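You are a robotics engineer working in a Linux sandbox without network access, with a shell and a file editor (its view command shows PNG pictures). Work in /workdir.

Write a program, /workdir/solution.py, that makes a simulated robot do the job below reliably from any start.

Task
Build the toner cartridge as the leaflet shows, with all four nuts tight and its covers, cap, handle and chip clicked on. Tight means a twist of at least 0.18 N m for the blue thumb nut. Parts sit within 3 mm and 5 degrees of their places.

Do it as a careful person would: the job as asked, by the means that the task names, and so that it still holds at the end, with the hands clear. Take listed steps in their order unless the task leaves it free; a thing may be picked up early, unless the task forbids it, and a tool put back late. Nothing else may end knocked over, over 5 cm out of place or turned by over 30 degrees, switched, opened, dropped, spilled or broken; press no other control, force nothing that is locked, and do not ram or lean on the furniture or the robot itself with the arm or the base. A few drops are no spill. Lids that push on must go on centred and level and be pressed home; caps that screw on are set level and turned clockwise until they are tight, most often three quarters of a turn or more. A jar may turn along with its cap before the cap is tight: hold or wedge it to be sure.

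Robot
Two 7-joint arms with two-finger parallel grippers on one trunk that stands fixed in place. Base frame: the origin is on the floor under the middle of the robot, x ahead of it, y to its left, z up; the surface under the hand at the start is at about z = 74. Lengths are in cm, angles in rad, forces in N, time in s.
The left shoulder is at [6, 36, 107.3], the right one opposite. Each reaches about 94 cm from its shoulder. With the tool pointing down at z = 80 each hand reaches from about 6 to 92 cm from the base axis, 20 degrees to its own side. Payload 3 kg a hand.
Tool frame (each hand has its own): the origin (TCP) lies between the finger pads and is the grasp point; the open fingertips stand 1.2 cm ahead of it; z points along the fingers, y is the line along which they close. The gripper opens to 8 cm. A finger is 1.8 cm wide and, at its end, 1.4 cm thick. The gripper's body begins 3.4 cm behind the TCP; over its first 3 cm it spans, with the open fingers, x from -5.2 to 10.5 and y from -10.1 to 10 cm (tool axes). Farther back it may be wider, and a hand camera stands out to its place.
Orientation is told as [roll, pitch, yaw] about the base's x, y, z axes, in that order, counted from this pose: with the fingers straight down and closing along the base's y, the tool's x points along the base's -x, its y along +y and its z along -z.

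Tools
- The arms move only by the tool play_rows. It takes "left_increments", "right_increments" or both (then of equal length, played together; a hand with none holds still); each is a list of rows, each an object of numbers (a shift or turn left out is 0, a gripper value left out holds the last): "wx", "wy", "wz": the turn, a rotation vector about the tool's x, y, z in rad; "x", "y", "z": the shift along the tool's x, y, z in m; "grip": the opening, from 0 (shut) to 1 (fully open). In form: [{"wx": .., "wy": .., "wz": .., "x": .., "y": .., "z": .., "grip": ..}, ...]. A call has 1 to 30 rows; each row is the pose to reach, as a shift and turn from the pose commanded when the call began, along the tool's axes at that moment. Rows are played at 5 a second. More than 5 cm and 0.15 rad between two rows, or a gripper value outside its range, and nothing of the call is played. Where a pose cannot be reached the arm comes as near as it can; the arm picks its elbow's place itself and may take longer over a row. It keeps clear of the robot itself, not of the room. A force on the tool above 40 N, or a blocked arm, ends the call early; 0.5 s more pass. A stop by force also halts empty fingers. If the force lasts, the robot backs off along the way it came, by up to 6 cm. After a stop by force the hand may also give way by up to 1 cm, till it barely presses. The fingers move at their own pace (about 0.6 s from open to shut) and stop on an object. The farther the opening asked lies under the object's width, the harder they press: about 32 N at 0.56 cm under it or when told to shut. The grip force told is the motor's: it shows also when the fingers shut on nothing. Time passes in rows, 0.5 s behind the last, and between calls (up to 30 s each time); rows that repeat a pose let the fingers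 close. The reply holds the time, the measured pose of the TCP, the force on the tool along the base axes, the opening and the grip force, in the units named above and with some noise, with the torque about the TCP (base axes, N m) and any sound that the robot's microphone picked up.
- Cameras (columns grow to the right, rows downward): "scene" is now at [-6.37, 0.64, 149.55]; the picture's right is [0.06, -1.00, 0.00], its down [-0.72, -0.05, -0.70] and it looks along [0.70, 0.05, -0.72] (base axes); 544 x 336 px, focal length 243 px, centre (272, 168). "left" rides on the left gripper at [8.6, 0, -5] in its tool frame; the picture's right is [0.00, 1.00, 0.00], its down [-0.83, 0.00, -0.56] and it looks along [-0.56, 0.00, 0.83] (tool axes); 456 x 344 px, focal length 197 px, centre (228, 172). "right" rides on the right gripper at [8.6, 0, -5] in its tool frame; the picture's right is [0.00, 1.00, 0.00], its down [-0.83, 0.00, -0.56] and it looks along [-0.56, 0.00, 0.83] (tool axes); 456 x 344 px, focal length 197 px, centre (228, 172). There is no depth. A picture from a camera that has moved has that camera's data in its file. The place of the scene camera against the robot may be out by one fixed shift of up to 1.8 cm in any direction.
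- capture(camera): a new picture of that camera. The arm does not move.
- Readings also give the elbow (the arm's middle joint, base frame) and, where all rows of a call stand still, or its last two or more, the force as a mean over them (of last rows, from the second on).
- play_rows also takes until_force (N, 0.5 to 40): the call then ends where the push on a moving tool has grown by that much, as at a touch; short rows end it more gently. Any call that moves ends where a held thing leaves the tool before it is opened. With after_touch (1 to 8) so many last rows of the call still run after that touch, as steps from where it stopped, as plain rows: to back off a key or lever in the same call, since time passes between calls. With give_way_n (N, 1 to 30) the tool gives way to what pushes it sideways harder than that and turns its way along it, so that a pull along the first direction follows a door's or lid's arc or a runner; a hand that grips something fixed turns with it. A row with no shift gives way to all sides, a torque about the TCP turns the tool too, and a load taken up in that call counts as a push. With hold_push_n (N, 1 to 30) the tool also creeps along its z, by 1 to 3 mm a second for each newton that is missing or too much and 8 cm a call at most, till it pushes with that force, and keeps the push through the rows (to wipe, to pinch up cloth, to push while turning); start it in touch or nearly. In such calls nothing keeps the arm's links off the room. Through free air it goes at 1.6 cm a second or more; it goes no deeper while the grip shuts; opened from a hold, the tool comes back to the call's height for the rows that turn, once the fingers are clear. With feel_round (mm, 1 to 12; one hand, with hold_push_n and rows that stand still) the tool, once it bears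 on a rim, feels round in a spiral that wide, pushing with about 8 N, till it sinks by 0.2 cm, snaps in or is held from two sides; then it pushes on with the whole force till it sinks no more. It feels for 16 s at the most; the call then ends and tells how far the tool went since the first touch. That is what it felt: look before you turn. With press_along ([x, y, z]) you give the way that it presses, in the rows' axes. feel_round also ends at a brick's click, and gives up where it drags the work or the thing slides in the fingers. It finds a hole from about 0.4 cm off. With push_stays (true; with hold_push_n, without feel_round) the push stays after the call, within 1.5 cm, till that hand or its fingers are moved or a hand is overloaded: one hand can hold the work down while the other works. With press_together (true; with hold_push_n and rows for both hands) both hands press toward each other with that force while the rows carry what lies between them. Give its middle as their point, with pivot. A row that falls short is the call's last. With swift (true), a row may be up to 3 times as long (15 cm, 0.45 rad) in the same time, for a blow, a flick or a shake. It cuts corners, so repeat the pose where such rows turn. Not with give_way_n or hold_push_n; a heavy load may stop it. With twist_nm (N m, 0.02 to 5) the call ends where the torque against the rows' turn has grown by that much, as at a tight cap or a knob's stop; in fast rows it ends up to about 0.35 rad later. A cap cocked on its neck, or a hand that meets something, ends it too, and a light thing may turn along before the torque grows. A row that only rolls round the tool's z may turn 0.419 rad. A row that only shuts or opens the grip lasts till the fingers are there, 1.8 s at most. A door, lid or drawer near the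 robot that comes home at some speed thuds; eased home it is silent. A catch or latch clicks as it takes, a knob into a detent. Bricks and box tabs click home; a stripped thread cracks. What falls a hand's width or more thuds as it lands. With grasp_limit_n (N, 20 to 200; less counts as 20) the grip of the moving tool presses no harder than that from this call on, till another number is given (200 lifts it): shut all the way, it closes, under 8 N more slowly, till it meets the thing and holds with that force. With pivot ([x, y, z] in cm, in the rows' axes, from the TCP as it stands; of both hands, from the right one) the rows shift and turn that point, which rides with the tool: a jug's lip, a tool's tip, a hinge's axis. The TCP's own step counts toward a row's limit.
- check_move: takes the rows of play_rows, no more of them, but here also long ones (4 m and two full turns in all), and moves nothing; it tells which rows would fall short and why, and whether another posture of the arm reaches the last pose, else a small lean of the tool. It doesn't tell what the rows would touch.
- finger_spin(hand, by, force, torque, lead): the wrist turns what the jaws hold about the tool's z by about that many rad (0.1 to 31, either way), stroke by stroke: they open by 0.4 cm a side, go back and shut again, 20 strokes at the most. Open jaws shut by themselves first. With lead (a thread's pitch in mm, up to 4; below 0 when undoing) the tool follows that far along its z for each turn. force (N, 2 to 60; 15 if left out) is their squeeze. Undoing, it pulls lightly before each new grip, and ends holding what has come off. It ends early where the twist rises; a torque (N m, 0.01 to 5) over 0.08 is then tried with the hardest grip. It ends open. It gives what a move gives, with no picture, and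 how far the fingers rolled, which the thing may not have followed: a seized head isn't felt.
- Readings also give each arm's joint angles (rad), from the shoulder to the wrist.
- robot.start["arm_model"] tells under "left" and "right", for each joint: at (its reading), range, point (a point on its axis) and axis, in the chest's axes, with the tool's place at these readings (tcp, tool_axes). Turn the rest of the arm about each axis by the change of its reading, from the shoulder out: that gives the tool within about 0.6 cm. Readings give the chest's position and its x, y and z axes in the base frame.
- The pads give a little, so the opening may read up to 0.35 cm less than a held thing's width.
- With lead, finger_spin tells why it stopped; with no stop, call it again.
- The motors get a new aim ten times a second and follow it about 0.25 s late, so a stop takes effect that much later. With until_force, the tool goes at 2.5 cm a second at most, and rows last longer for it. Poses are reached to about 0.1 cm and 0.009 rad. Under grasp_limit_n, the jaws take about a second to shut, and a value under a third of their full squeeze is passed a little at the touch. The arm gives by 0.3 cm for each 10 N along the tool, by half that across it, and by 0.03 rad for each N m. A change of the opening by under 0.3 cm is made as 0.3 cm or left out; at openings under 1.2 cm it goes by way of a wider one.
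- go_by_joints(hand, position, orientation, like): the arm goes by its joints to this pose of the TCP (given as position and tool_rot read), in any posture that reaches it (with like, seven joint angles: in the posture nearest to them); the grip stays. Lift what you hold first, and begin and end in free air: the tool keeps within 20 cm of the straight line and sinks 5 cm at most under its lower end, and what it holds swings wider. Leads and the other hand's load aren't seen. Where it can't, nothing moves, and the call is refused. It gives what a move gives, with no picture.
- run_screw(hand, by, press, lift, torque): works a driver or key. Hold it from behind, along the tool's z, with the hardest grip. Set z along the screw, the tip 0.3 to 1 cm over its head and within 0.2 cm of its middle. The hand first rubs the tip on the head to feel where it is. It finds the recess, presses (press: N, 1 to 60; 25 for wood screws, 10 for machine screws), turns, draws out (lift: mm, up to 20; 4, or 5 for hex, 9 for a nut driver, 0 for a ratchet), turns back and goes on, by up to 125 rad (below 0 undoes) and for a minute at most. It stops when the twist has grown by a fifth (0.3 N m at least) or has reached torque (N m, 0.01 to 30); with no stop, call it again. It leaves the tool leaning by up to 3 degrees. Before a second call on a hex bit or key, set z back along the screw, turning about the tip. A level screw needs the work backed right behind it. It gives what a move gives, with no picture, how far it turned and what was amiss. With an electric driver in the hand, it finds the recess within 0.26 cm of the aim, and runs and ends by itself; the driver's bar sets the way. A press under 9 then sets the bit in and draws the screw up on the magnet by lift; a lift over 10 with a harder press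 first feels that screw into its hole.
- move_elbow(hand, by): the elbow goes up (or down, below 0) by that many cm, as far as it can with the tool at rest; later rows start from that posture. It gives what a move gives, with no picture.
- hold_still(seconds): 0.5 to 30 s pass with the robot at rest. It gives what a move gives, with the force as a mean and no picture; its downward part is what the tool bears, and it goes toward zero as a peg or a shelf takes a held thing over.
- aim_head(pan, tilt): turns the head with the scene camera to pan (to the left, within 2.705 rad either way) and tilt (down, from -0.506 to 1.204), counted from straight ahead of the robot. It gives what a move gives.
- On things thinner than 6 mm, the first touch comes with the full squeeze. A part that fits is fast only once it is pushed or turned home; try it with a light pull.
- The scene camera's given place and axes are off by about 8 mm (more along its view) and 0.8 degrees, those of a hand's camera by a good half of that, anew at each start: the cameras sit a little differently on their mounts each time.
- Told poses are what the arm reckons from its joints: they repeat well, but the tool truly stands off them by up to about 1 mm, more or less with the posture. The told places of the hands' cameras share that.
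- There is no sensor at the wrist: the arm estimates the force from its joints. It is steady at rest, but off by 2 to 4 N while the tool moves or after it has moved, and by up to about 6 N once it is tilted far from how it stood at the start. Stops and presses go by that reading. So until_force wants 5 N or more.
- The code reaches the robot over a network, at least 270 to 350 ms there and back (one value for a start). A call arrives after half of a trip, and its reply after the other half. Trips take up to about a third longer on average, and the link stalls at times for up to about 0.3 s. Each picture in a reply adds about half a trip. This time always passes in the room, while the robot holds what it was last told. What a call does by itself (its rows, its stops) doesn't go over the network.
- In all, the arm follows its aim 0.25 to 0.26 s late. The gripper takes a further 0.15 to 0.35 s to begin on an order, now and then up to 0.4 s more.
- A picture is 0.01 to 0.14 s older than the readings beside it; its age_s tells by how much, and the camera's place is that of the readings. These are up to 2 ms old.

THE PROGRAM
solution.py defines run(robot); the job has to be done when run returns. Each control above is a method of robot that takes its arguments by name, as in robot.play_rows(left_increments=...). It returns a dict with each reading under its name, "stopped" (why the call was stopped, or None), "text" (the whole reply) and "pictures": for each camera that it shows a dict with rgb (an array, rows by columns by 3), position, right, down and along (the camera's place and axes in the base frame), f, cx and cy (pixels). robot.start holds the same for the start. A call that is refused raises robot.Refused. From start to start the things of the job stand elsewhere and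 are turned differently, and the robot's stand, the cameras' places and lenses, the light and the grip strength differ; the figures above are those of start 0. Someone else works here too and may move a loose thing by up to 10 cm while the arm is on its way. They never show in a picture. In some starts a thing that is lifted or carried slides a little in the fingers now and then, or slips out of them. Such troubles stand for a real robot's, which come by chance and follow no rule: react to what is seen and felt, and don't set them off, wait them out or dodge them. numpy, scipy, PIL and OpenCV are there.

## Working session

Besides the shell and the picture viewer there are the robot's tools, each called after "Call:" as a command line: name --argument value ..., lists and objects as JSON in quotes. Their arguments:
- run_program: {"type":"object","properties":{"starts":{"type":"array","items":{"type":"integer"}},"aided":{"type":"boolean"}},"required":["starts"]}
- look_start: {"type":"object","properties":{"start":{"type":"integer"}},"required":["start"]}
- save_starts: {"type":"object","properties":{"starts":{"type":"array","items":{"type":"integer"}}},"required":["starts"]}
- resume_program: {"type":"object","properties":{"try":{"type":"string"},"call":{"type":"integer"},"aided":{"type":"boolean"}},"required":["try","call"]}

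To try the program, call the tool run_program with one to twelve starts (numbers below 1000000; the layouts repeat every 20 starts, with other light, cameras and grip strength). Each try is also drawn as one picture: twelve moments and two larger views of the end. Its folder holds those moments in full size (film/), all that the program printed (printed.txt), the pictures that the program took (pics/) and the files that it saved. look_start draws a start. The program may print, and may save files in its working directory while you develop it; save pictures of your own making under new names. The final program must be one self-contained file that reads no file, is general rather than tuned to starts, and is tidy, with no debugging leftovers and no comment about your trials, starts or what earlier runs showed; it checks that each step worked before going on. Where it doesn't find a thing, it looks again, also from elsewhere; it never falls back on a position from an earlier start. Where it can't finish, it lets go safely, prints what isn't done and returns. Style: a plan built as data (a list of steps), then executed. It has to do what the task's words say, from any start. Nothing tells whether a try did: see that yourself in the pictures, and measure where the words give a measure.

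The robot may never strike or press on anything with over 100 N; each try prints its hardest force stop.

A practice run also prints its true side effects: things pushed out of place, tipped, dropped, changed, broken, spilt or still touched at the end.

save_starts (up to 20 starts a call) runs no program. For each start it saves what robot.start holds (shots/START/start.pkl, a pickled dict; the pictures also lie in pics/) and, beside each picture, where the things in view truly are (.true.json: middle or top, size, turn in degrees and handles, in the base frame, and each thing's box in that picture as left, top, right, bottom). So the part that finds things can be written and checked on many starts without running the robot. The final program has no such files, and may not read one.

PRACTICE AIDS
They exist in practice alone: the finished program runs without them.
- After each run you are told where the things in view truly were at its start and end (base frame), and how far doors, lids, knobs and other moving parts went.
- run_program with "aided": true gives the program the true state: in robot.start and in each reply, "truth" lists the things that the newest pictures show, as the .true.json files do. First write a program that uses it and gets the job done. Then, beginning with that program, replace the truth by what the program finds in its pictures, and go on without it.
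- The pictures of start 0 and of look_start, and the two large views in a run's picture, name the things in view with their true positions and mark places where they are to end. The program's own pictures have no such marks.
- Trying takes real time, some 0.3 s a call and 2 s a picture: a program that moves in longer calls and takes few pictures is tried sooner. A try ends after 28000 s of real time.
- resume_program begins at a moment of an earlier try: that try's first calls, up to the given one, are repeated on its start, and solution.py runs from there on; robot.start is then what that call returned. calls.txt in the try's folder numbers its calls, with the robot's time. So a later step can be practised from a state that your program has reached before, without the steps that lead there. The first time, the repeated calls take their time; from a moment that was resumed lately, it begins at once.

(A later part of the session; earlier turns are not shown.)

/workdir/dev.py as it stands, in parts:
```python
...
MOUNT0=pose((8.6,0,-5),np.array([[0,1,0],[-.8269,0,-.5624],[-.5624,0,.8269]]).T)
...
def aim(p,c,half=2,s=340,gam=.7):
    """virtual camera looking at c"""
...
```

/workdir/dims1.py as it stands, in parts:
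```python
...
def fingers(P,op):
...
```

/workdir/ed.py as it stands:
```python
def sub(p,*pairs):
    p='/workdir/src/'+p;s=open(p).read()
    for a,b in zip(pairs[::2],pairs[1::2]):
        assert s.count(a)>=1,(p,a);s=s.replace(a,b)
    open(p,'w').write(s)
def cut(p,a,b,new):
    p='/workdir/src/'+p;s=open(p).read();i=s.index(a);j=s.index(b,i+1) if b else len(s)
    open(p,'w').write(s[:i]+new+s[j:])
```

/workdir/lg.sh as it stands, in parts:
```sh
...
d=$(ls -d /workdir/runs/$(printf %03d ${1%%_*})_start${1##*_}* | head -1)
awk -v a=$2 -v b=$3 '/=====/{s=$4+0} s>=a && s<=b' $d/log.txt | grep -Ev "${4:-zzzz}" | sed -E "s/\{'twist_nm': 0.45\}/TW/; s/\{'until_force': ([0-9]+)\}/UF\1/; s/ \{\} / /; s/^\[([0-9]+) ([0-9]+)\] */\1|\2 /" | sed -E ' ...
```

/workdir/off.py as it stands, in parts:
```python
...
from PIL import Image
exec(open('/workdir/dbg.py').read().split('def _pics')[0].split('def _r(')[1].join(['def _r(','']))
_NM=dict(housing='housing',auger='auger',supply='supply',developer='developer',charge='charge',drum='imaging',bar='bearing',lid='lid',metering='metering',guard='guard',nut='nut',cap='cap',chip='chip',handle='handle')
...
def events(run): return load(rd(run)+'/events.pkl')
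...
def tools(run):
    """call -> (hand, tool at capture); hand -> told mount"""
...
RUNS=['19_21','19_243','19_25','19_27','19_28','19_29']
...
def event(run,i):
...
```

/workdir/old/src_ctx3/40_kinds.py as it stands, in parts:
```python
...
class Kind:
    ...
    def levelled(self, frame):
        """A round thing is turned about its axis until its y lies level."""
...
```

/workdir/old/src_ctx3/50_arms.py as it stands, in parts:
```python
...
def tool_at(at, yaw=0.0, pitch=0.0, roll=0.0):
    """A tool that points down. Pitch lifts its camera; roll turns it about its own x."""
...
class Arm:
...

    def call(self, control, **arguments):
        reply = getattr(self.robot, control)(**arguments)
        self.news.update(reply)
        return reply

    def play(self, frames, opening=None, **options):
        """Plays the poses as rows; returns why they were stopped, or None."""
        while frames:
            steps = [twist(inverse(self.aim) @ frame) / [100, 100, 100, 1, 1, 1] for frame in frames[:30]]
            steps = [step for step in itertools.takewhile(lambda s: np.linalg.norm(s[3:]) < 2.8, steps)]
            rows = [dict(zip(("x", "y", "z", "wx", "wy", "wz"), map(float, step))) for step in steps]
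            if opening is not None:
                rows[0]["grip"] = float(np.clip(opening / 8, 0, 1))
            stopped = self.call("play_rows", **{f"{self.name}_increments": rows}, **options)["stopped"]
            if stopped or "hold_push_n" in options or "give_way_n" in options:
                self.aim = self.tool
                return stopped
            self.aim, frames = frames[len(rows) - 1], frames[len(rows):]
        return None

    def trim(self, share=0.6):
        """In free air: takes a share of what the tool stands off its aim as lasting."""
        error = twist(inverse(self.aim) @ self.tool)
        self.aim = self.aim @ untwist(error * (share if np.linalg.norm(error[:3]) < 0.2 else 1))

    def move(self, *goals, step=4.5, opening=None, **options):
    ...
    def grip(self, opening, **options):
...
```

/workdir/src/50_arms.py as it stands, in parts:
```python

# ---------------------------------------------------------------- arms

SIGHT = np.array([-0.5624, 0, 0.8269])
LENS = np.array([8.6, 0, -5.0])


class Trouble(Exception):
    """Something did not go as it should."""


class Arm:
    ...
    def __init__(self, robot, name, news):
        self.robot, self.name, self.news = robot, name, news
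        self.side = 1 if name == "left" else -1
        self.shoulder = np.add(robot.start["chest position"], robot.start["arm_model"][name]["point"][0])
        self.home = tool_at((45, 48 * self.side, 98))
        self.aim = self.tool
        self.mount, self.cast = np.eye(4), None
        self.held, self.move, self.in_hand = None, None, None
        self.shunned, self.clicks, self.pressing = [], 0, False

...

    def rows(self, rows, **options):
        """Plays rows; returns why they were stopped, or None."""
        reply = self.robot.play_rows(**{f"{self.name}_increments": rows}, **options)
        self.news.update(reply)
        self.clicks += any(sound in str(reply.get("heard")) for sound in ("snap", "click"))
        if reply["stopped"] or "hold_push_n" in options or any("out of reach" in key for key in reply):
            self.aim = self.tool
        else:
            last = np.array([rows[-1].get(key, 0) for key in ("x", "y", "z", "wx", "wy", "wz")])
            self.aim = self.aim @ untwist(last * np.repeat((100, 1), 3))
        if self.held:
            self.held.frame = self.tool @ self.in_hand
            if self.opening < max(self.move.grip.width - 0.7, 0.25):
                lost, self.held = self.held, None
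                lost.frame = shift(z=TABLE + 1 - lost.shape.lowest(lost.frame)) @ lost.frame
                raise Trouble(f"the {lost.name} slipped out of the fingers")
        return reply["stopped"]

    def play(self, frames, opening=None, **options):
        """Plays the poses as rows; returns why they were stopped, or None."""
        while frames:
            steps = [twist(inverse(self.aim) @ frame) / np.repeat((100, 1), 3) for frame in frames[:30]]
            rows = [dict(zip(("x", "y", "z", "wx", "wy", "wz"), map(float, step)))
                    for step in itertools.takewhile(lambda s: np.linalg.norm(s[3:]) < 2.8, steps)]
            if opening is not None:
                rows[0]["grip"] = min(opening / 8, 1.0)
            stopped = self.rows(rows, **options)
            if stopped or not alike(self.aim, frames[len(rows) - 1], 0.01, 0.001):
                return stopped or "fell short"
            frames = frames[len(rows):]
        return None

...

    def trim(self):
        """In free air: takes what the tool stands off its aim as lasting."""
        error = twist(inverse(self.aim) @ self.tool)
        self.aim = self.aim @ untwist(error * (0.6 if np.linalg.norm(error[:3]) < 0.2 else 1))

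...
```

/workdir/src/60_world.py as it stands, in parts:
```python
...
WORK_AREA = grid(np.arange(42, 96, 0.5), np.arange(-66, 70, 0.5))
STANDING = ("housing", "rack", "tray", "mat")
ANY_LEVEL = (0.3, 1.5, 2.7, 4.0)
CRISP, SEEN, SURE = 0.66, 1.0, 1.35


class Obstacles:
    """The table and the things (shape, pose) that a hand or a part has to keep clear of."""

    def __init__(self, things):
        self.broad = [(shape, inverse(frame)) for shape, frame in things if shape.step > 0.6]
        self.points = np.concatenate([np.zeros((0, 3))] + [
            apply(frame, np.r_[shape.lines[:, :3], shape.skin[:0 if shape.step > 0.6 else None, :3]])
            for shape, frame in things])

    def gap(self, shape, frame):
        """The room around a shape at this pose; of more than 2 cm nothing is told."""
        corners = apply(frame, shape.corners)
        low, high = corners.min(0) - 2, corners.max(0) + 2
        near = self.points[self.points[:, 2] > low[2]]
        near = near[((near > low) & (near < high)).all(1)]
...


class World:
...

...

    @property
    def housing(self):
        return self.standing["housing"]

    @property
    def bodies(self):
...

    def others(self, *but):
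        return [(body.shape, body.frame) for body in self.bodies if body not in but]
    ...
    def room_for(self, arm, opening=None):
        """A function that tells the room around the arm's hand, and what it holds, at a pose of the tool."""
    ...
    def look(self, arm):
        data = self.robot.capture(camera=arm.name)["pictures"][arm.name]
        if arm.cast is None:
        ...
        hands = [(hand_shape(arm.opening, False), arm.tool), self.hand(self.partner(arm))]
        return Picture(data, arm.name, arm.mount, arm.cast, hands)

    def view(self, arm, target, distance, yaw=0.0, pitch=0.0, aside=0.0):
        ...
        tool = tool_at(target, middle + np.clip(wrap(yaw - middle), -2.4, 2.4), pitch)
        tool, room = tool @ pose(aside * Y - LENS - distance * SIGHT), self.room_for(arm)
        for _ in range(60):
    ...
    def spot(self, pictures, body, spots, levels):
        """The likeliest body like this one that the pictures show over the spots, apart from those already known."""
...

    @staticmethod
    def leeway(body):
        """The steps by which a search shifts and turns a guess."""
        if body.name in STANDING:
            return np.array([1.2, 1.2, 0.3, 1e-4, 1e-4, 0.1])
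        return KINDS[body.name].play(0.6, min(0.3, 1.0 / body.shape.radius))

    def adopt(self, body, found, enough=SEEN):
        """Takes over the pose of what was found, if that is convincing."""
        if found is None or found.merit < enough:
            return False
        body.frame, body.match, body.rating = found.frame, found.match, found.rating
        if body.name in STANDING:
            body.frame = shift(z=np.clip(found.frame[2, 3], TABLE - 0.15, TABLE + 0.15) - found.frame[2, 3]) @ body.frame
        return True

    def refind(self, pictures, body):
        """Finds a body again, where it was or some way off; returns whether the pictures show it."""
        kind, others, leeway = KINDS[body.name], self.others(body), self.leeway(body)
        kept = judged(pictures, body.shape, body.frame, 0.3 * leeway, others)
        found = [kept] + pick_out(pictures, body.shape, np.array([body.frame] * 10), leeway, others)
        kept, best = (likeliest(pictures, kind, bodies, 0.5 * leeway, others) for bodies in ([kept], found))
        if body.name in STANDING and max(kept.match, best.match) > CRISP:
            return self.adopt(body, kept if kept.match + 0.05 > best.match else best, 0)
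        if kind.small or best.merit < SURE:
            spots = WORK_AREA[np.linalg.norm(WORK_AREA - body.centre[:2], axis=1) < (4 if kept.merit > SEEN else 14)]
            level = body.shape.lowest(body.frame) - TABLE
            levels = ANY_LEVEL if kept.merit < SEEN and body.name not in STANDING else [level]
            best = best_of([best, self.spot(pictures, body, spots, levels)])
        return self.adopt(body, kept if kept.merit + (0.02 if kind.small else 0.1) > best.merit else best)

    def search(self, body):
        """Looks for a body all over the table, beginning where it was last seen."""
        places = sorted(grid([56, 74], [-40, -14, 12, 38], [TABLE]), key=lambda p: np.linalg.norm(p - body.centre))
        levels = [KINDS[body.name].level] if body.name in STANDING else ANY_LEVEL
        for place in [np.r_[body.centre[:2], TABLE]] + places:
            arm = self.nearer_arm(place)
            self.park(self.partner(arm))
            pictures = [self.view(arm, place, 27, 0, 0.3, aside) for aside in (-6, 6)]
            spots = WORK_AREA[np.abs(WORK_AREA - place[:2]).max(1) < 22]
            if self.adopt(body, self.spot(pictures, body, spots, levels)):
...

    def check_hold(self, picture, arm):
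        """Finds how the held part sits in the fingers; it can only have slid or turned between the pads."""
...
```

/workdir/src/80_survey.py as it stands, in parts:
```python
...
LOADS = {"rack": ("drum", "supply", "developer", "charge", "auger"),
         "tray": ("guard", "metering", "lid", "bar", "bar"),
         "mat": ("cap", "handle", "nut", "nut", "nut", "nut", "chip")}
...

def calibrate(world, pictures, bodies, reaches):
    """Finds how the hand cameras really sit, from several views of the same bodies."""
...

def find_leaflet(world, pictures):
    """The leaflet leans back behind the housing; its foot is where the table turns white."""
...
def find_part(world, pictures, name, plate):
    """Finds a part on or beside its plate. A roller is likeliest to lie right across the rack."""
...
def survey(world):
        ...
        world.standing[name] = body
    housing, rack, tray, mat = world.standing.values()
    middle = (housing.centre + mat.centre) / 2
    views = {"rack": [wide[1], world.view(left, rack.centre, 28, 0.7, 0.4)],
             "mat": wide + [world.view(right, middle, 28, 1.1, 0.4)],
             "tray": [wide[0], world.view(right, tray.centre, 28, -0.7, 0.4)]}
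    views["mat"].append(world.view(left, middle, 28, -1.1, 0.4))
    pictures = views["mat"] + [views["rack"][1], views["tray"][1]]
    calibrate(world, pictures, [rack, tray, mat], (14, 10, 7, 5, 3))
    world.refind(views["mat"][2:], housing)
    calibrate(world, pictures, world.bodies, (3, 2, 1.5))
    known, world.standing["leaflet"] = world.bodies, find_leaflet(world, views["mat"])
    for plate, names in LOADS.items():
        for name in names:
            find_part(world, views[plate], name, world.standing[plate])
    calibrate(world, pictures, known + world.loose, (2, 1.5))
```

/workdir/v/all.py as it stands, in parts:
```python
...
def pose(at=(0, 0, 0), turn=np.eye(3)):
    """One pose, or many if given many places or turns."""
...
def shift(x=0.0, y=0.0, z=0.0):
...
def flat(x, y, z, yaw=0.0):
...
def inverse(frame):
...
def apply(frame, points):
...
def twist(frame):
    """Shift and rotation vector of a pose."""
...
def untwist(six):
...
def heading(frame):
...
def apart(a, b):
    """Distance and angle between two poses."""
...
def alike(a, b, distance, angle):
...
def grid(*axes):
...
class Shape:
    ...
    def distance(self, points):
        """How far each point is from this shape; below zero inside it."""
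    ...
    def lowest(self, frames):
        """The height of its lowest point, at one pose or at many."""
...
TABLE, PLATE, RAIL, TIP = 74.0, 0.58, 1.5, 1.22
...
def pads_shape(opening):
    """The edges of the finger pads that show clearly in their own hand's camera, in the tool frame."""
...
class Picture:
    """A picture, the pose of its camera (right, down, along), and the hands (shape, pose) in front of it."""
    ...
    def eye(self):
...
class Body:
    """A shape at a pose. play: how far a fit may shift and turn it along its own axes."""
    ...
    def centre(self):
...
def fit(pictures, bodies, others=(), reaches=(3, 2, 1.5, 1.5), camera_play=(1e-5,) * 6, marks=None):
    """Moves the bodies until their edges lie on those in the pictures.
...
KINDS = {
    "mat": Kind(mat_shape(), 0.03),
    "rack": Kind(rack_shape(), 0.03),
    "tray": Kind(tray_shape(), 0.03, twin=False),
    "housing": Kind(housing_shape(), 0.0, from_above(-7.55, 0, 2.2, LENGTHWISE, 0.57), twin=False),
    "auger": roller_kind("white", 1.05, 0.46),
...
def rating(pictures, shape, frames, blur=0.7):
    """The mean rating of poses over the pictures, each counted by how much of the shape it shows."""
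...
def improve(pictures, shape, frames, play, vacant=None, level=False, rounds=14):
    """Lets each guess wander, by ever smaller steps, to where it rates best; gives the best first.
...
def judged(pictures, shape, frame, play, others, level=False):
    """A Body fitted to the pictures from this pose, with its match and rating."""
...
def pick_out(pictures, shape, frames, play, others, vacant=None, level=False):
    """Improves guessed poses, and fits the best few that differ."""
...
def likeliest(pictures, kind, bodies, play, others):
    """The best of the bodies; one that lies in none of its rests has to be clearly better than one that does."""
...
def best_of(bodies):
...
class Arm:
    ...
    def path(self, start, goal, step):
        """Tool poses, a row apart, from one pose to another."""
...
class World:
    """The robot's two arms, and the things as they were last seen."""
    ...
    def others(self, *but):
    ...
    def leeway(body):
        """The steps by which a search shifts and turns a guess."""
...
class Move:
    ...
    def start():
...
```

```bash
cd /workdir; grep -h -o "stopped in row.*" runs/01[789]*/log.txt | sed -E 's/[0-9]+(\.[0-9]+)?/N/g; s/(left|right)/H/' | cut -c1-170 | sort | uniq -c | sort -rn | head; cat > v/b6.py <<'EOF'
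import sys;sys.path.insert(0,'/workdir')
from off import *
for run in RUNS: print(run,[twist(inverse(MOUNT0)@m).round(3).tolist() for m in tools(run)[1].values()])
PL=np.array([.4,.4,.1,.003,.003,.03]);rng=np.random.default_rng(int(sys.argv[1]))
def lev(f): return flat(*f[:2,3],TABLE,heading(f))
def J(ps,b,f,o,re=(3,2,1.5,1.5)):
    B=Body(b.shape,lev(f),PL);fit(ps,[B],o,re);return B
items=[(r,e['i']) for r in RUNS for e in events(r) if e['name']=='housing' and len(e['pics'])==1]
for k in rng.permutation(len(items))[:22]:
    e,w,ps,b=event(*items[k]);o=w.others(b);T=J(ps,b,e.get('after',e['before']),o);T=J(ps,b,T.frame,o);s=f"{items[k][0]} #{items[k][1]} m{T.match:.2f}"
    for size in(.3,.8,2,6):
        a=rng.uniform(0,7);f=T.frame@flat(size*np.cos(a),size*np.sin(a),0,rng.normal()*size*.02)
        d=lambda B:np.linalg.norm((B.frame-T.frame)[:3,3])+10*apart(B.frame,T.frame)[1]
        k0=J(ps,b,f,o);k1=J(ps,b,f,o,(12,8,5,3,2,1.5))
        fr=improve(ps,b.shape,np.array([lev(f)]*10),World.leeway(b),None,True);dist=[]
        for q in fr:
            if len(dist)<3 and not any(alike(q,x,.25,.08) for x in dist): dist.append(q)
        k2=max((J(ps,b,q,o,(6,4,3,2,1.5)) for q in dist),key=lambda B:B.match)
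        s+=' |'+''.join(f" {'ok' if d(B)<.2 else f'{d(B):.1f}/{B.match:.2f}'}" for B in(k0,k1,k2))
    print(s.replace('0.','.'))
EOF
export OMP_NUM_THREADS=1 OPENBLAS_NUM_THREADS=1; time python3 v/b6.py 0
```

```text
     66 stopped in row N (H hand): the force on the tool changed by as much as was asked; the commanded pose now lies on the row's line, as far along as the tool got  
      9 stopped in row N (H hand): the torque grew by the amount asked; the commanded pose is now the measured one  
      3 stopped in row N (H hand): the held thing left the tool; the commanded pose is now the measured one  
      2 stopped in row N (H hand): the force on the tool passed its limit at N N (the readings are from after the stop); the commanded pose is now the measured one  
19_21 [[-0.017, 0.003, -0.075, 0.0, 0.001, 0.0], [-0.003, 0.005, -0.047, -0.0, -0.0, -0.0]]
19_243 [[0.002, 0.004, -0.09, -0.0, -0.001, 0.002], [-0.002, 0.013, -0.051, 0.0, -0.0, 0.002]]
19_25 [[0.002, 0.015, -0.056, 0.0, 0.001, -0.001], [-0.005, 0.007, -0.042, -0.0, 0.001, -0.001]]
19_27 [[-0.013, 0.002, -0.007, 0.001, 0.001, 0.0], [0.002, 0.007, -0.046, 0.0, 0.0, 0.0]]
19_28 [[-0.006, 0.011, -0.039, 0.001, 0.001, 0.002], [0.003, -0.003, -0.043, -0.001, -0.001, 0.0]]
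19_29 [[0.005, 0.015, -0.042, 0.002, 0.001, 0.001], [-0.01, 0.009, -0.053, -0.001, 0.001, 0.0]]
19_243 #5 m.78 | .2/.73 ok ok | .8/.44 1.0/.45 ok | 2.6/.20 2.4/.21 ok | 7.3/.24 7.7/.23 ok
19_28 #141 m.71 | ok ok ok | .9/.31 .9/.31 ok | 1.9/.19 1.8/.21 ok | 7.2/.11 7.1/.12 4.4/.39
19_27 #4 m.83 | ok ok ok | .8/.72 ok ok | 2.0/.36 2.1/.53 ok | 6.5/.32 6.5/.35 ok
19_21 #128 m.78 | .3/.42 ok ok | .8/.16 .2/.41 ok | 2.7/.22 2.8/.27 ok | 6.1/.19 6.2/.21 2.4/.46
19_28 #68 m.93 | ok ok ok | 1.0/.81 1.0/.81 ok | 2.4/.27 2.5/.34 ok | 6.8/.19 6.5/.18 ok
19_28 #184 m.85 | ok ok ok | .9/.28 ok ok | 2.4/.23 2.2/.26 ok | 7.7/.12 7.7/.12 ok
19_29 #44 m.79 | ok ok 2.9/.26 | .9/.25 1.2/.32 1.6/.27 | 2.2/.27 2.0/.27 1.8/.25 | 6.7/.19 6.7/.21 3.7/.45
19_25 #182 m.66 | .4/.69 .4/.68 1.1/.40 | 1.1/.20 1.1/.24 .4/.38 | 2.2/.17 2.0/.20 .4/.38 | 7.7/.11 7.1/.15 3.2/.24
19_25 #57 m.66 | ok ok ok | .7/.27 ok ok | 2.6/.20 2.6/.21 ok | 7.9/.13 8.2/.14 5.1/.24
19_25 #60 m.68 | ok ok ok | .7/.30 ok ok | 2.5/.17 2.3/.46 ok | 6.4/.22 6.3/.21 5.6/.30
19_21 #6 m.82 | .5/.42 ok ok | .8/.33 .7/.48 ok | 2.9/.26 2.9/.30 ok | 7.4/.20 7.4/.21 ok
19_28 #151 m.75 | .5/.59 ok ok | .9/.25 .9/.55 ok | 2.2/.23 1.8/.31 ok | 6.3/.14 6.2/.27 6.3/.20
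19_25 #55 m.68 | .5/.41 ok ok | 1.1/.24 ok ok | 2.0/.25 2.5/.19 ok | 7.0/.21 7.1/.24 9.1/.22
19_28 #26 m.85 | ok ok 1.2/.74 | .8/.63 .8/.84 1.2/.74 | 2.1/.37 2.2/.33 1.3/.55 | 7.5/.14 7.4/.17 1.4/.68
19_28 #124 m.80 | ok ok 2.8/.25 | 1.1/.28 1.6/.46 2.5/.34 | 2.7/.18 2.3/.22 .9/.79 | 6.4/.13 6.3/.12 4.2/.42
19_25 #35 m.92 | ok ok ok | .6/.40 .9/.56 2.1/.83 | 2.5/.24 2.8/.23 ok | 7.0/.17 6.9/.22 6.5/.33
19_27 #30 m.83 | .4/.32 .2/.82 1.4/.16 | .9/.12 1.0/.17 2.0/.98 | 2.2/.19 2.3/.14 3.8/.08 | 6.5/.17 6.3/.16 4.3/.17
19_21 #30 m.78 | .4/.64 ok ok | 1.3/.34 ok ok | 3.7/.21 4.0/.23 ok | 6.0/.29 6.0/.28 4.7/.32
19_29 #63 m.79 | .4/.46 ok ok | .9/.26 .6/.37 ok | 2.2/.27 2.3/.28 1.2/.26 | 7.3/.18 6.7/.24 ok
19_21 #62 m.79 | .4/.36 ok ok | .9/.40 ok ok | 2.4/.21 2.5/.27 ok | 6.5/.23 6.3/.24 ok
19_28 #181 m.69 | ok ok ok | .5/.39 ok ok | 2.2/.24 2.3/.22 ok | 6.4/.19 6.2/.22 4.2/.34
19_25 #138 m.66 | .3/.48 ok ok | 1.0/.33 1.0/.43 .3/.61 | 2.3/.28 1.5/.38 .3/.61 | 7.3/.23 6.3/.30 7.9/.27
real	0m32.550s
user	0m32.157s
sys	0m0.177s
```

```bash
cd /workdir; W=125 ./lg.sh 19_28 15 18 "refind|\. [lr] at|TW.*F.*[0-9] +$" | grep -v "^[0-9|]* \. [lr] TW at.*[0-9] *$" | head -70
```

```text
433|708 ===== 15 tighten nut 1
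433|708 stance left seat=False c0.22 w-1.4 lean[0] tool[77.21,23.76,80.41] to[75.54,10.41,73.99] 
435|711 stance left seat=False c0.20 w-1.4 lean[0] tool[77.19,23.72,80.44] to[75.53,10.37,74.02] 
437|717 . l {'hold_push_n': 15,'push_stays': True} at [77.3,23.7,79.82] F [-3.6,.9,14.3] M [.12,.15,.21] op 0.0 27.5   
437|717 hold_down None 
442|729 . r UF8 at [73.36,4.13,80.22] F [0,-.8,0] M [.08,-.05,.15] op 3.8 0.0   
451|787 . r TW at [73.38,4.08,80.1] F [2.2,1.7,.4] M [-.02,-.06,-.03] op 2.46 34.9 STOP r12 torque
456|801 . r at [73.43,4.14,80.19] F [3.0,-.3,1.0] M [-.09,0,.07] op 2.49 35.2   
457|802 . r at [73.41,4.17,80.18] F [3.3,-.9,2.7] M [-.15,.15,.07] op 2.46 35.0   
458|804 . r at [73.39,4.17,80.18] F [3.3,-1.7,1.5] M [.11,.05,.09] op 2.46 34.8   
459|805 . r at [73.26,4.21,80.2] F [-1.4,-1.4,4.2] M [-.04,.12,.54] op 2.46 34.9   
460|806 . r at [73.36,4.22,80.18] F [-.5,-1.1,2.4] M [.03,.04,.15] op 2.49 34.9   
461|807 . r at [73.32,4.19,80.17] F [1.4,-.9,3.7] M [-.02,-.09,.09] op 2.49 34.9   
462|808 . r at [73.29,4.19,80.14] F [2.7,1.9,4.2] M [-.05,.13,.25] op 2.49 35.1   
463|809 . r at [73.37,4.14,80.17] F [2.1,-1.3,.5] M [.08,.14,.13] op 2.46 35.1   
464|810 . r at [73.32,4.14,80.17] F [2.1,-4.2,-.9] M [.01,.12,.18] op 2.46 34.6   
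464|810 twist_borne 0.20428571428571426 
464|810 screw_down True 
467|816 q [.354,1.063,.389,.984,-.372,1.155,-2.18]
467|816 . r at [71.98,6.1,86.92] F [.3,.3,-.9] M [.07,.14,-.11] op 3.25 0.0   [('right hand out of reach,approached as far as
470|818 height_on_stud 0.01999999999999999 
470|818 ===== 16 tighten nut 2
472|821 screw_down TROUBLE the housing is not where it was
481|842 search housing 1.57 [74.58,10.52,77.42] err[.08,.12,.52] cpu2.0
481|842 stance left seat=False c0.30 w-1.4 lean[0] tool[77.44,23.81,80.48] to[75.36,10.52,74.06] 
483|848 stance left seat=False c0.20 w-1.4 lean[0] tool[77.34,23.68,80.45] to[75.28,10.39,74.03] 
485|853 . l {'hold_push_n': 15,'push_stays': True} at [77.42,23.66,79.82] F [-2.3,.6,15.8] M [.32,.27,.02] op 0.0 26.8   
485|853 hold_down None 
490|865 . r UF8 at [72.87,-3.02,80.57] F [.2,-2.1,-.2] M [.24,.11,-.04] op 3.74 0.1   
501|925 . r TW at [72.85,-2.98,80.47] F [5.0,1.1,-.3] M [-.09,.3,-.35] op 2.46 35.1 STOP r12 torque
507|941 . r at [72.84,-2.95,80.64] F [.8,-1.4,2.0] M [.22,.13,.18] op 2.49 35.1   
508|942 . r at [72.84,-2.95,80.63] F [.9,.7,.2] M [.2,.02,.11] op 2.46 35.0   
509|943 . r at [72.85,-2.95,80.63] F [0,-1.2,-.6] M [.05,.04,.12] op 2.46 35.3   
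510|944 . r at [72.85,-2.94,80.63] F [2.2,-.3,1.1] M [.2,.25,.47] op 2.46 35.0   
511|945 . r at [72.87,-2.94,80.63] F [3.0,0,-.3] M [.01,.16,.31] op 2.49 34.7   
512|946 . r at [72.88,-2.96,80.63] F [2.0,1.3,.8] M [-.03,.13,.2] op 2.52 35.4   
513|947 . r at [72.87,-2.98,80.63] F [.5,-1.3,-.8] M [0,.07,.15] op 2.49 35.1   
514|948 . r at [72.85,-2.99,80.63] F [1.0,-.3,-.7] M [.3,.21,.06] op 2.46 35.3   
515|949 . r at [72.86,-3.03,80.63] F [1.6,-.9,.7] M [-.09,.27,.31] op 2.46 35.4   
515|949 twist_borne 0.2314285714285714 
515|949 screw_down True 
521|956 height_on_stud 0.04999999999999999 
521|956 ===== 17 tighten nut 3
523|962 stance right seat=False c0.39 w-1.4 lean[0] tool[77.02,-3.03,80.5] to[75.21,10.3,74.08] 
525|965 stance right seat=False c0.33 w-1.4 lean[0] tool[77.02,-3.01,80.46] to[75.19,10.32,74.04] 
527|970 . r {'hold_push_n': 15,'push_stays': True} at [77.14,-2.93,79.83] F [-3.3,-.6,14.8] M [.02,.35,.06] op 0.0 27.7   
527|970 hold_down None 
532|978 . l UF8 at [72.99,16.75,80.34] F [1.0,-.7,.5] M [.2,.21,.3] op 3.8 0.0   
542|1043 . l at [73.04,16.81,80.33] F [3.6,-.9,.9] M [.19,.24,.49] op 2.49 35.4   
543|1044 . l at [73.04,16.77,80.33] F [3.4,-1.6,-.5] M [.21,.14,.06] op 2.49 35.3   
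544|1045 . l at [73.06,16.77,80.31] F [3.2,-1.3,.8] M [.18,.07,.17] op 2.44 35.1   
545|1046 . l at [73.07,16.78,80.31] F [2.0,-2.1,-.2] M [.16,-.12,.24] op 2.41 34.8   
546|1047 . l at [73.05,16.73,80.31] F [1.5,-1.0,.9] M [.05,.04,.51] op 2.44 35.0   
547|1048 . l at [73.09,16.77,80.32] F [1.7,-1.5,3.0] M [.13,-.08,.2] op 2.46 35.1   
548|1049 . l at [73.02,16.67,80.33] F [2.9,-1.3,2.3] M [.16,.37,.26] op 2.49 34.5   
549|1050 . l at [73.06,16.74,80.33] F [5.2,-3.4,1.0] M [.03,.16,.07] op 2.44 35.0   
550|1051 . l at [73.01,16.7,80.33] F [3.7,-3.1,.2] M [.13,-.01,.23] op 2.44 35.6   
550|1051 twist_borne 0.24000000000000002 
550|1051 screw_down True 
556|1059 height_on_stud 0.35 
560|1066 . l UF8 at [72.86,16.86,80.27] F [1.1,-1.3,1.0] M [.27,.2,.07] op 3.83 0.1   
564|1072 . l TW at [72.88,16.72,80.34] F [-2.6,-1.2,2.5] M [.24,-.24,.11] op 2.44 35.0 STOP r3 torque
569|1081 . l at [72.89,16.82,80.32] F [2.5,-.6,1.0] M [.07,.06,.39] op 2.49 35.4   
570|1082 . l at [72.92,16.85,80.33] F [2.1,-2.4,3.3] M [.22,0,.26] op 2.46 35.3   
571|1083 . l at [72.92,16.8,80.33] F [3.8,-1.7,.6] M [.07,.23,.16] op 2.44 34.5   
572|1084 . l at [72.94,16.78,80.32] F [4.4,-3.1,2.7] M [.11,.28,.33] op 2.41 34.8   
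573|1085 . l at [72.99,16.83,80.32] F [4.5,-1.9,2.2] M [.13,.06,.48] op 2.44 35.1   
574|1086 . l at [72.96,16.76,80.32] F [5.1,-3.9,3.0] M [.29,.3,.52] op 2.49 35.2   
575|1087 . l at [72.97,16.75,80.32] F [4.7,-2.3,3.7] M [.07,.15,.38] op 2.49 34.5   
576|1088 . l at [72.99,16.74,80.32] F [4.1,-4.7,.6] M [.37,0,.23] op 2.44 35.1   
```

```bash
cd /workdir; cat > v/e2.py <<'EOF'
import sys;sys.path.insert(0,'/workdir')
from ed import *
# ---- arms
sub('50_arms.py','''SIGHT = np.array([-0.5624, 0, 0.8269])
LENS = np.array([8.6, 0, -5.0])


''','','''        self.home = tool_at((45, 48 * self.side, 98))
        self.aim = self.tool
        self.mount, self.cast = np.eye(4), None
''','''        self.home = tool_at((58, 52 * self.side, 97))
        self.aim = self.tool
        view = robot.start["pictures"][name]
        axes = Rotation.from_matrix(np.stack([view["right"], view["down"], view["along"]], 1)).as_matrix()
        self.mount, self.cast = inverse(self.tool) @ pose(view["position"], axes), None
''','''# ---------------------------------------------------------------- arms

class''','''# ---------------------------------------------------------------- arms

class''')
cut('50_arms.py','    def rows(self','    def play(self','''    def call(self, control, **arguments):
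        """Works one of the robot's controls and takes in the reply."""
        reply = getattr(self.robot, control)(**arguments)
        self.news.update(reply)
        self.clicks += any(sound in str(reply.get("heard")) for sound in ("snap", "click"))
        if self.held:
            self.held.frame = self.tool @ self.in_hand
        return reply

    def rows(self, rows, **options):
        """Plays rows; returns why they were stopped, or None."""
        reply = self.call("play_rows", **{f"{self.name}_increments": rows}, **options)
        if reply["stopped"] or "hold_push_n" in options or any("out of reach" in key for key in reply):
            self.aim = self.tool
        else:
            last = np.array([rows[-1].get(key, 0) for key in ROW])
            self.aim = self.aim @ untwist(last * ROW_UNITS)
        if self.held and self.opening < max(self.move.grip.width - 0.7, 0.1):
            lost, self.held = self.held, None
            lost.frame = shift(z=TABLE + 1 - lost.shape.lowest(lost.frame)) @ lost.frame
            raise Trouble(f"the {lost.name} slipped out of the fingers")
        return reply["stopped"]

''')
sub('50_arms.py','class Trouble','''ROW, ROW_UNITS = ("x", "y", "z", "wx", "wy", "wz"), np.repeat((100, 1), 3)


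class Trouble''','twist(inverse(self.aim) @ frame) / np.repeat((100, 1), 3)','twist(inverse(self.aim) @ frame) / ROW_UNITS',
'dict(zip(("x", "y", "z", "wx", "wy", "wz"), map(float, step)))','dict(zip(ROW, map(float, step)))',
'''    def trim(self):''','''    def press(self, force, **options):
        """Presses straight down with this force."""
        self.rows([{}] * 6, hold_push_n=force, press_along=(-self.aim[2, :3]).tolist(), **options)

    def trim(self):''')
# ---- world
sub('60_world.py','CRISP, SEEN, SURE = 0.66, 1.0, 1.35','CRISP, SEEN, SURE = 0.55, 1.0, 1.35\nSTANDING_PLAY = np.array([0.4, 0.4, 0.1, 0.003, 0.003, 0.03])',
'''    def others(self, *but):''','''    @property
    def plates(self):
        return [body for body in self.standing.values() if body.shape.paint == "slate"]

    def others(self, *but):''',
'''        data = self.robot.capture(camera=arm.name)["pictures"][arm.name]''','''        data = arm.call("capture", camera=arm.name)["pictures"][arm.name]''',
'Picture(data, arm.name, arm.mount, arm.cast, hands)','Picture(data, arm.tool @ arm.mount, arm.cast, hands)',
'tool @ pose(aside * Y - LENS - distance * SIGHT), self.room_for(arm)','tool @ pose(aside * Y - apply(arm.mount, distance * Z)), self.room_for(arm)')
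cut('60_world.py','    def adopt(','    def search(','''    @staticmethod
    def adopt(body, found, enough=SEEN):
        """Takes over the pose of what was found, if that is convincing."""
        if found is None or found.merit < enough:
            return False
        body.frame, body.match, body.rating = found.frame, found.match, found.rating
        return True

    def stood(self, pictures, body, frame, reaches=(3, 2, 1.5, 1.5)):
        """A standing body, fitted to the pictures from about this pose."""
        found = Body(body.shape, levelled(frame), STANDING_PLAY)
        fit(pictures, [found], self.others(body), reaches)
        found.rating = rating(pictures, body.shape, found.frame[None])[0]
        return found

    def track(self, picture, body):
        """Corrects a standing body's pose by a close picture; returns whether it still is about where it was."""
        near, wide = (self.stood([picture], body, body.frame, (*first, 3, 2, 1.5, 1.5)) for first in ((), (8, 5)))
        found = wide if wide.match > near.match + 0.02 else near
        return found.match > CRISP and alike(found.frame, body.frame, 0.7, 0.04) and self.adopt(body, found, 0)

    def refind_standing(self, pictures, body):
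        frames = improve(pictures, body.shape, np.array([levelled(body.frame)] * 10), self.leeway(body), level=True)
        kept, best = (self.stood(pictures, body, frame, (6, 4, 3, 2, 1.5)) for frame in (body.frame, frames[0]))
        if max(kept.merit, best.merit) < SURE:
            spots = WORK_AREA[np.linalg.norm(WORK_AREA - body.centre[:2], axis=1) < 14]
            far = self.spot(pictures, body, spots, [KINDS[body.name].level])
            best = best_of([best, far and self.stood(pictures, body, far.frame)])
        found = best if best.merit > kept.merit + 0.03 else kept
        return found.match > CRISP and self.adopt(body, found, 0.8)

    def refind(self, pictures, body):
        """Finds a body again, where it was or some way off; returns whether the pictures show it."""
        if body.name in STANDING:
            return self.refind_standing(pictures, body)
        kind, others, leeway = KINDS[body.name], self.others(body), self.leeway(body)
        kept = judged(pictures, body.shape, body.frame, 0.3 * leeway, others)
        found = [kept] + pick_out(pictures, body.shape, np.array([body.frame] * 10), leeway, others)
        kept, best = (likeliest(pictures, kind, bodies, 0.5 * leeway, others) for bodies in ([kept], found))
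        if kind.small or best.merit < SURE:
            spots = WORK_AREA[np.linalg.norm(WORK_AREA - body.centre[:2], axis=1) < (4 if kept.merit > SEEN else 14)]
            levels = ANY_LEVEL if kept.merit < SEEN else [body.shape.lowest(body.frame) - TABLE]
            best = best_of([best, self.spot(pictures, body, spots, levels)])
        return self.adopt(body, kept if kept.merit + (0.02 if kind.small else 0.1) > best.merit else best)

    def oversee(self, arm):
        """Finds the housing anew, in a picture that shows all of it."""
        picture = self.view(arm, self.housing.centre, 25, 0, 0.3)
        if not self.refind([picture], self.housing):
            self.search(self.housing)

''')
cut('60_world.py','    def check_hold(',None,'''    def check_hold(self, picture, arm, in_the_clear=True):
        """Finds how the held part sits in the fingers; it can only have slid or turned between the pads.

        A greater slide is believed only where nothing else is near, and the picture leaves no doubt.
        """
        part, kind, closing = arm.held, KINDS[arm.held.name], np.abs(arm.in_hand[1, :3]) > 0.7
        others, pads = self.others(part), np.c_[grid([-0.6, 0, 0.6], [0], [-0.3, 0.3, 0.9]), np.ones(9)]

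        def gripped(frames):
            points = (inverse(frames) @ arm.tool @ pads.T).transpose(0, 2, 1)[..., :3]
            gaps = part.shape.distance(points.reshape(-1, 3)).reshape(len(frames), -1).min(1)
            return gaps < part.shape.distance(apply(inverse(arm.in_hand), pads[:, :3])).min().clip(0) + 0.3

        def play(slide, turn):
            return kind.play(np.where(closing, 0.02, slide), np.where(closing, turn, 0.004))

        best = kept = judged([picture], part.shape, part.frame, play(0.06, 0.015), others)
        for slide in (0.4, 1.2) if in_the_clear else ():
            if best.merit < SURE or slide < 1:
                frames = np.array([part.frame] * 16)
                found = pick_out([picture], part.shape, frames, play(slide, slide / 3), others, gripped)
                best = best_of([best] + found)
        if not self.adopt(part, best, max(SURE - 0.15, kept.merit + (0.3 if kind.small else 0.15))):
            self.adopt(part, kept, SEEN + 0.15)
        arm.in_hand = inverse(arm.tool) @ part.frame
''')
sub('60_world.py','class Obstacles:','''def levelled(frame):
    return flat(*frame[:2, 3], TABLE, heading(frame))


class Obstacles:''')
# ---- survey
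cut('80_survey.py','def calibrate(','def find_leaflet','''def calibrate(world, arm, pictures, bodies, reaches, marks=None):
    """Finds how a hand's camera really sits, from its views of the bodies and of marks on its own fingers."""
    for body in bodies:
        body.play = 0.2 * world.leeway(body) * np.r_[1, 1, 1, np.abs(body.frame[2, :3]) + 1e-3]
        if body.name in STANDING:
            body.frame, body.play = levelled(body.frame), (1, 1, 0.2 if marks else 1e-4, 1e-4, 1e-4, 0.1)
    play = np.repeat((0.6, 0.01), 3) if bodies else (0.5, 0.5, 0.5, 1e-4, 1e-4, 0.01)
    arm.mount = arm.mount @ fit(pictures, bodies, world.others(*bodies), reaches, play, marks)


''')
cut('80_survey.py','    housing, rack, tray, mat = world',None,'''    housing, rack, tray, mat = world.standing.values()
    middle, pads = (housing.centre + mat.centre) / 2, pads_shape(8.0)
    views = {left: [wide[1], world.view(left, rack.centre, 28, 0.7, 0.4)],
             right: [wide[0], world.view(right, middle, 28, 1.1, 0.4), world.view(right, tray.centre, 28, -0.7, 0.4)]}
    views[left].append(world.view(left, middle, 28, -1.1, 0.4))
    for arm, pictures in views.items():
        calibrate(world, arm, pictures, world.plates, (14, 10, 7, 5, 3))
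        calibrate(world, arm, pictures, [], (8, 5, 3, 2), pads)
        world.refind(pictures, housing)
        calibrate(world, arm, pictures, world.bodies, (5, 3, 2, 1.5), pads)
    showing = {"rack": views[left][:2], "tray": views[right][::2], "mat": views[right][:2] + views[left][::2]}
    known, world.standing["leaflet"] = world.bodies, find_leaflet(world, showing["mat"])
    for plate, names in LOADS.items():
        for name in names:
            find_part(world, showing[plate], name, world.standing[plate])
    for arm, pictures in views.items():
        calibrate(world, arm, pictures, known + world.loose, (2, 1.5), pads)
''')
EOF
python3 v/e2.py; cat dry.py
```

```text
# kinematic dry run on surveyed worlds
from dev import *
import dev, traceback
class Fake:
    class Refused(Exception): pass
    def __init__(s,n):
        s.start=load(f'shots/{n%20}/start.pkl');s.t=0;s.calls=0;s.looks=0;s.width=None
        s.st={k:v for k,v in s.start.items() if k.startswith(('left_','right_'))}
    def play_rows(s,**k):
        h='left' if 'left_increments' in k else 'right';rows=k[h+'_increments'];T=toolpose(s.st,h);assert 1<=len(rows)<=30
        prev=np.zeros(6)
        for r in rows:
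            v=np.array([r.get(q,0) for q in('x','y','z','wx','wy','wz')])
            d,a=apart(untwist(prev),untwist(v));roll=np.abs((v-prev)[3:5]).max()<1e-9
            if d>.05 or a>(.419 if roll else .15): raise s.Refused(f'row {d} {a}')
            s.t+=max(.2,d*100/2.5) if 'until_force' in k else .2;prev=v
            if 'grip' in r: s.st[h+'_opening']=r['grip']*8 if r['grip']>0 else (s.width or 0.1)-.1
        T=T@untwist(prev*np.repeat((100,1),3));s.st[h+'_position']=T[:3,3];s.st[h+'_tool_rot']=Rotation.from_matrix(T[:3,:3]@np.diag([-1.,1,-1])).as_euler('xyz')
        s.t+=.85;s.calls+=1
        return dict(s.st,stopped=None)
def dry(n,verbose=False):
    r=Fake(n);w=World(r)
    for name,f in load(f'v/world{n}.pkl'):
        b=Body(leaflet_shape() if name=='leaflet' else KINDS[name].shape,f,name=name)
        if name in STANDING+('leaflet',): w.standing[name]=b
        else: w.loose.append(b)
    def look(arm): r.looks+=1;r.t+=.6
    w.look=look;w.refind=lambda p,b:True;w.check_hold=lambda p,a:None
    G=dev.__dict__;T,L,S,R=G0['take'],G0['let_go'],G0['screw_down'],G0['route'];note=[]
    def take(w,p,m):
        r.width=m.grip.width;T(w,p,m);t=m.tool();e=m.tool(len(m.frames)-1)
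        note.append(f"{m.arm.name[0]}{'>' if m.to_seat else '~'} c{m.cost:.2f} w{m.grip.width} lean{math.pi-slant(t):.2f}/{math.pi-slant(e):.2f}")
    def let_go(a):
        p=a.held;L(a);r.width=None
        if KINDS[p.name].small and not a.move.to_seat:
            k=KINDS[p.name];c=p.centre
            if slant(p.frame)<.4: p.frame=flat(c[0],c[1],TABLE+PLATE,heading(p.frame))
    def sd(*a):
        r.width=2.6;x=S(*a);r.width=None;note.append(a[1].name[0]+(' held' if w.partner(a[1]).pressing else ' NOHOLD'));return x
    def hos(w,a,s): w.mounted[s]=0;w.assemble();return 0
    def route(*a):
        t=time.process_time();x=R(*a);cpu[0]+=time.process_time()-t;return x
    cpu=[0]
    G.update(take=take,let_go=let_go,screw_down=sd,push=lambda a:True,twist_borne=lambda a:.3,height_on_stud=hos,route=route)
    t00=time.process_time()
    for title,sk,*a in PLAN[1:]:
        t=r.t;note.clear();c=time.process_time()
        try: sk(w,*a)
        except Trouble as e: print(n,title,'FAILED',e,note);continue
        if verbose or len(note)>1 or 'NOHOLD' in str(note): print(n,f'{title}: {r.t-t:.0f}s cpu {time.process_time()-c:.1f}',note)
    print(n,'total',round(r.t),'calls',r.calls,'looks',r.looks,'cpu',round(time.process_time()-t00),'route',round(cpu[0]))
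G0=dict(dev.__dict__)
if __name__=='__main__':
    for i,n in enumerate(sys.argv[1:]): dry(int(n),i==0)
```

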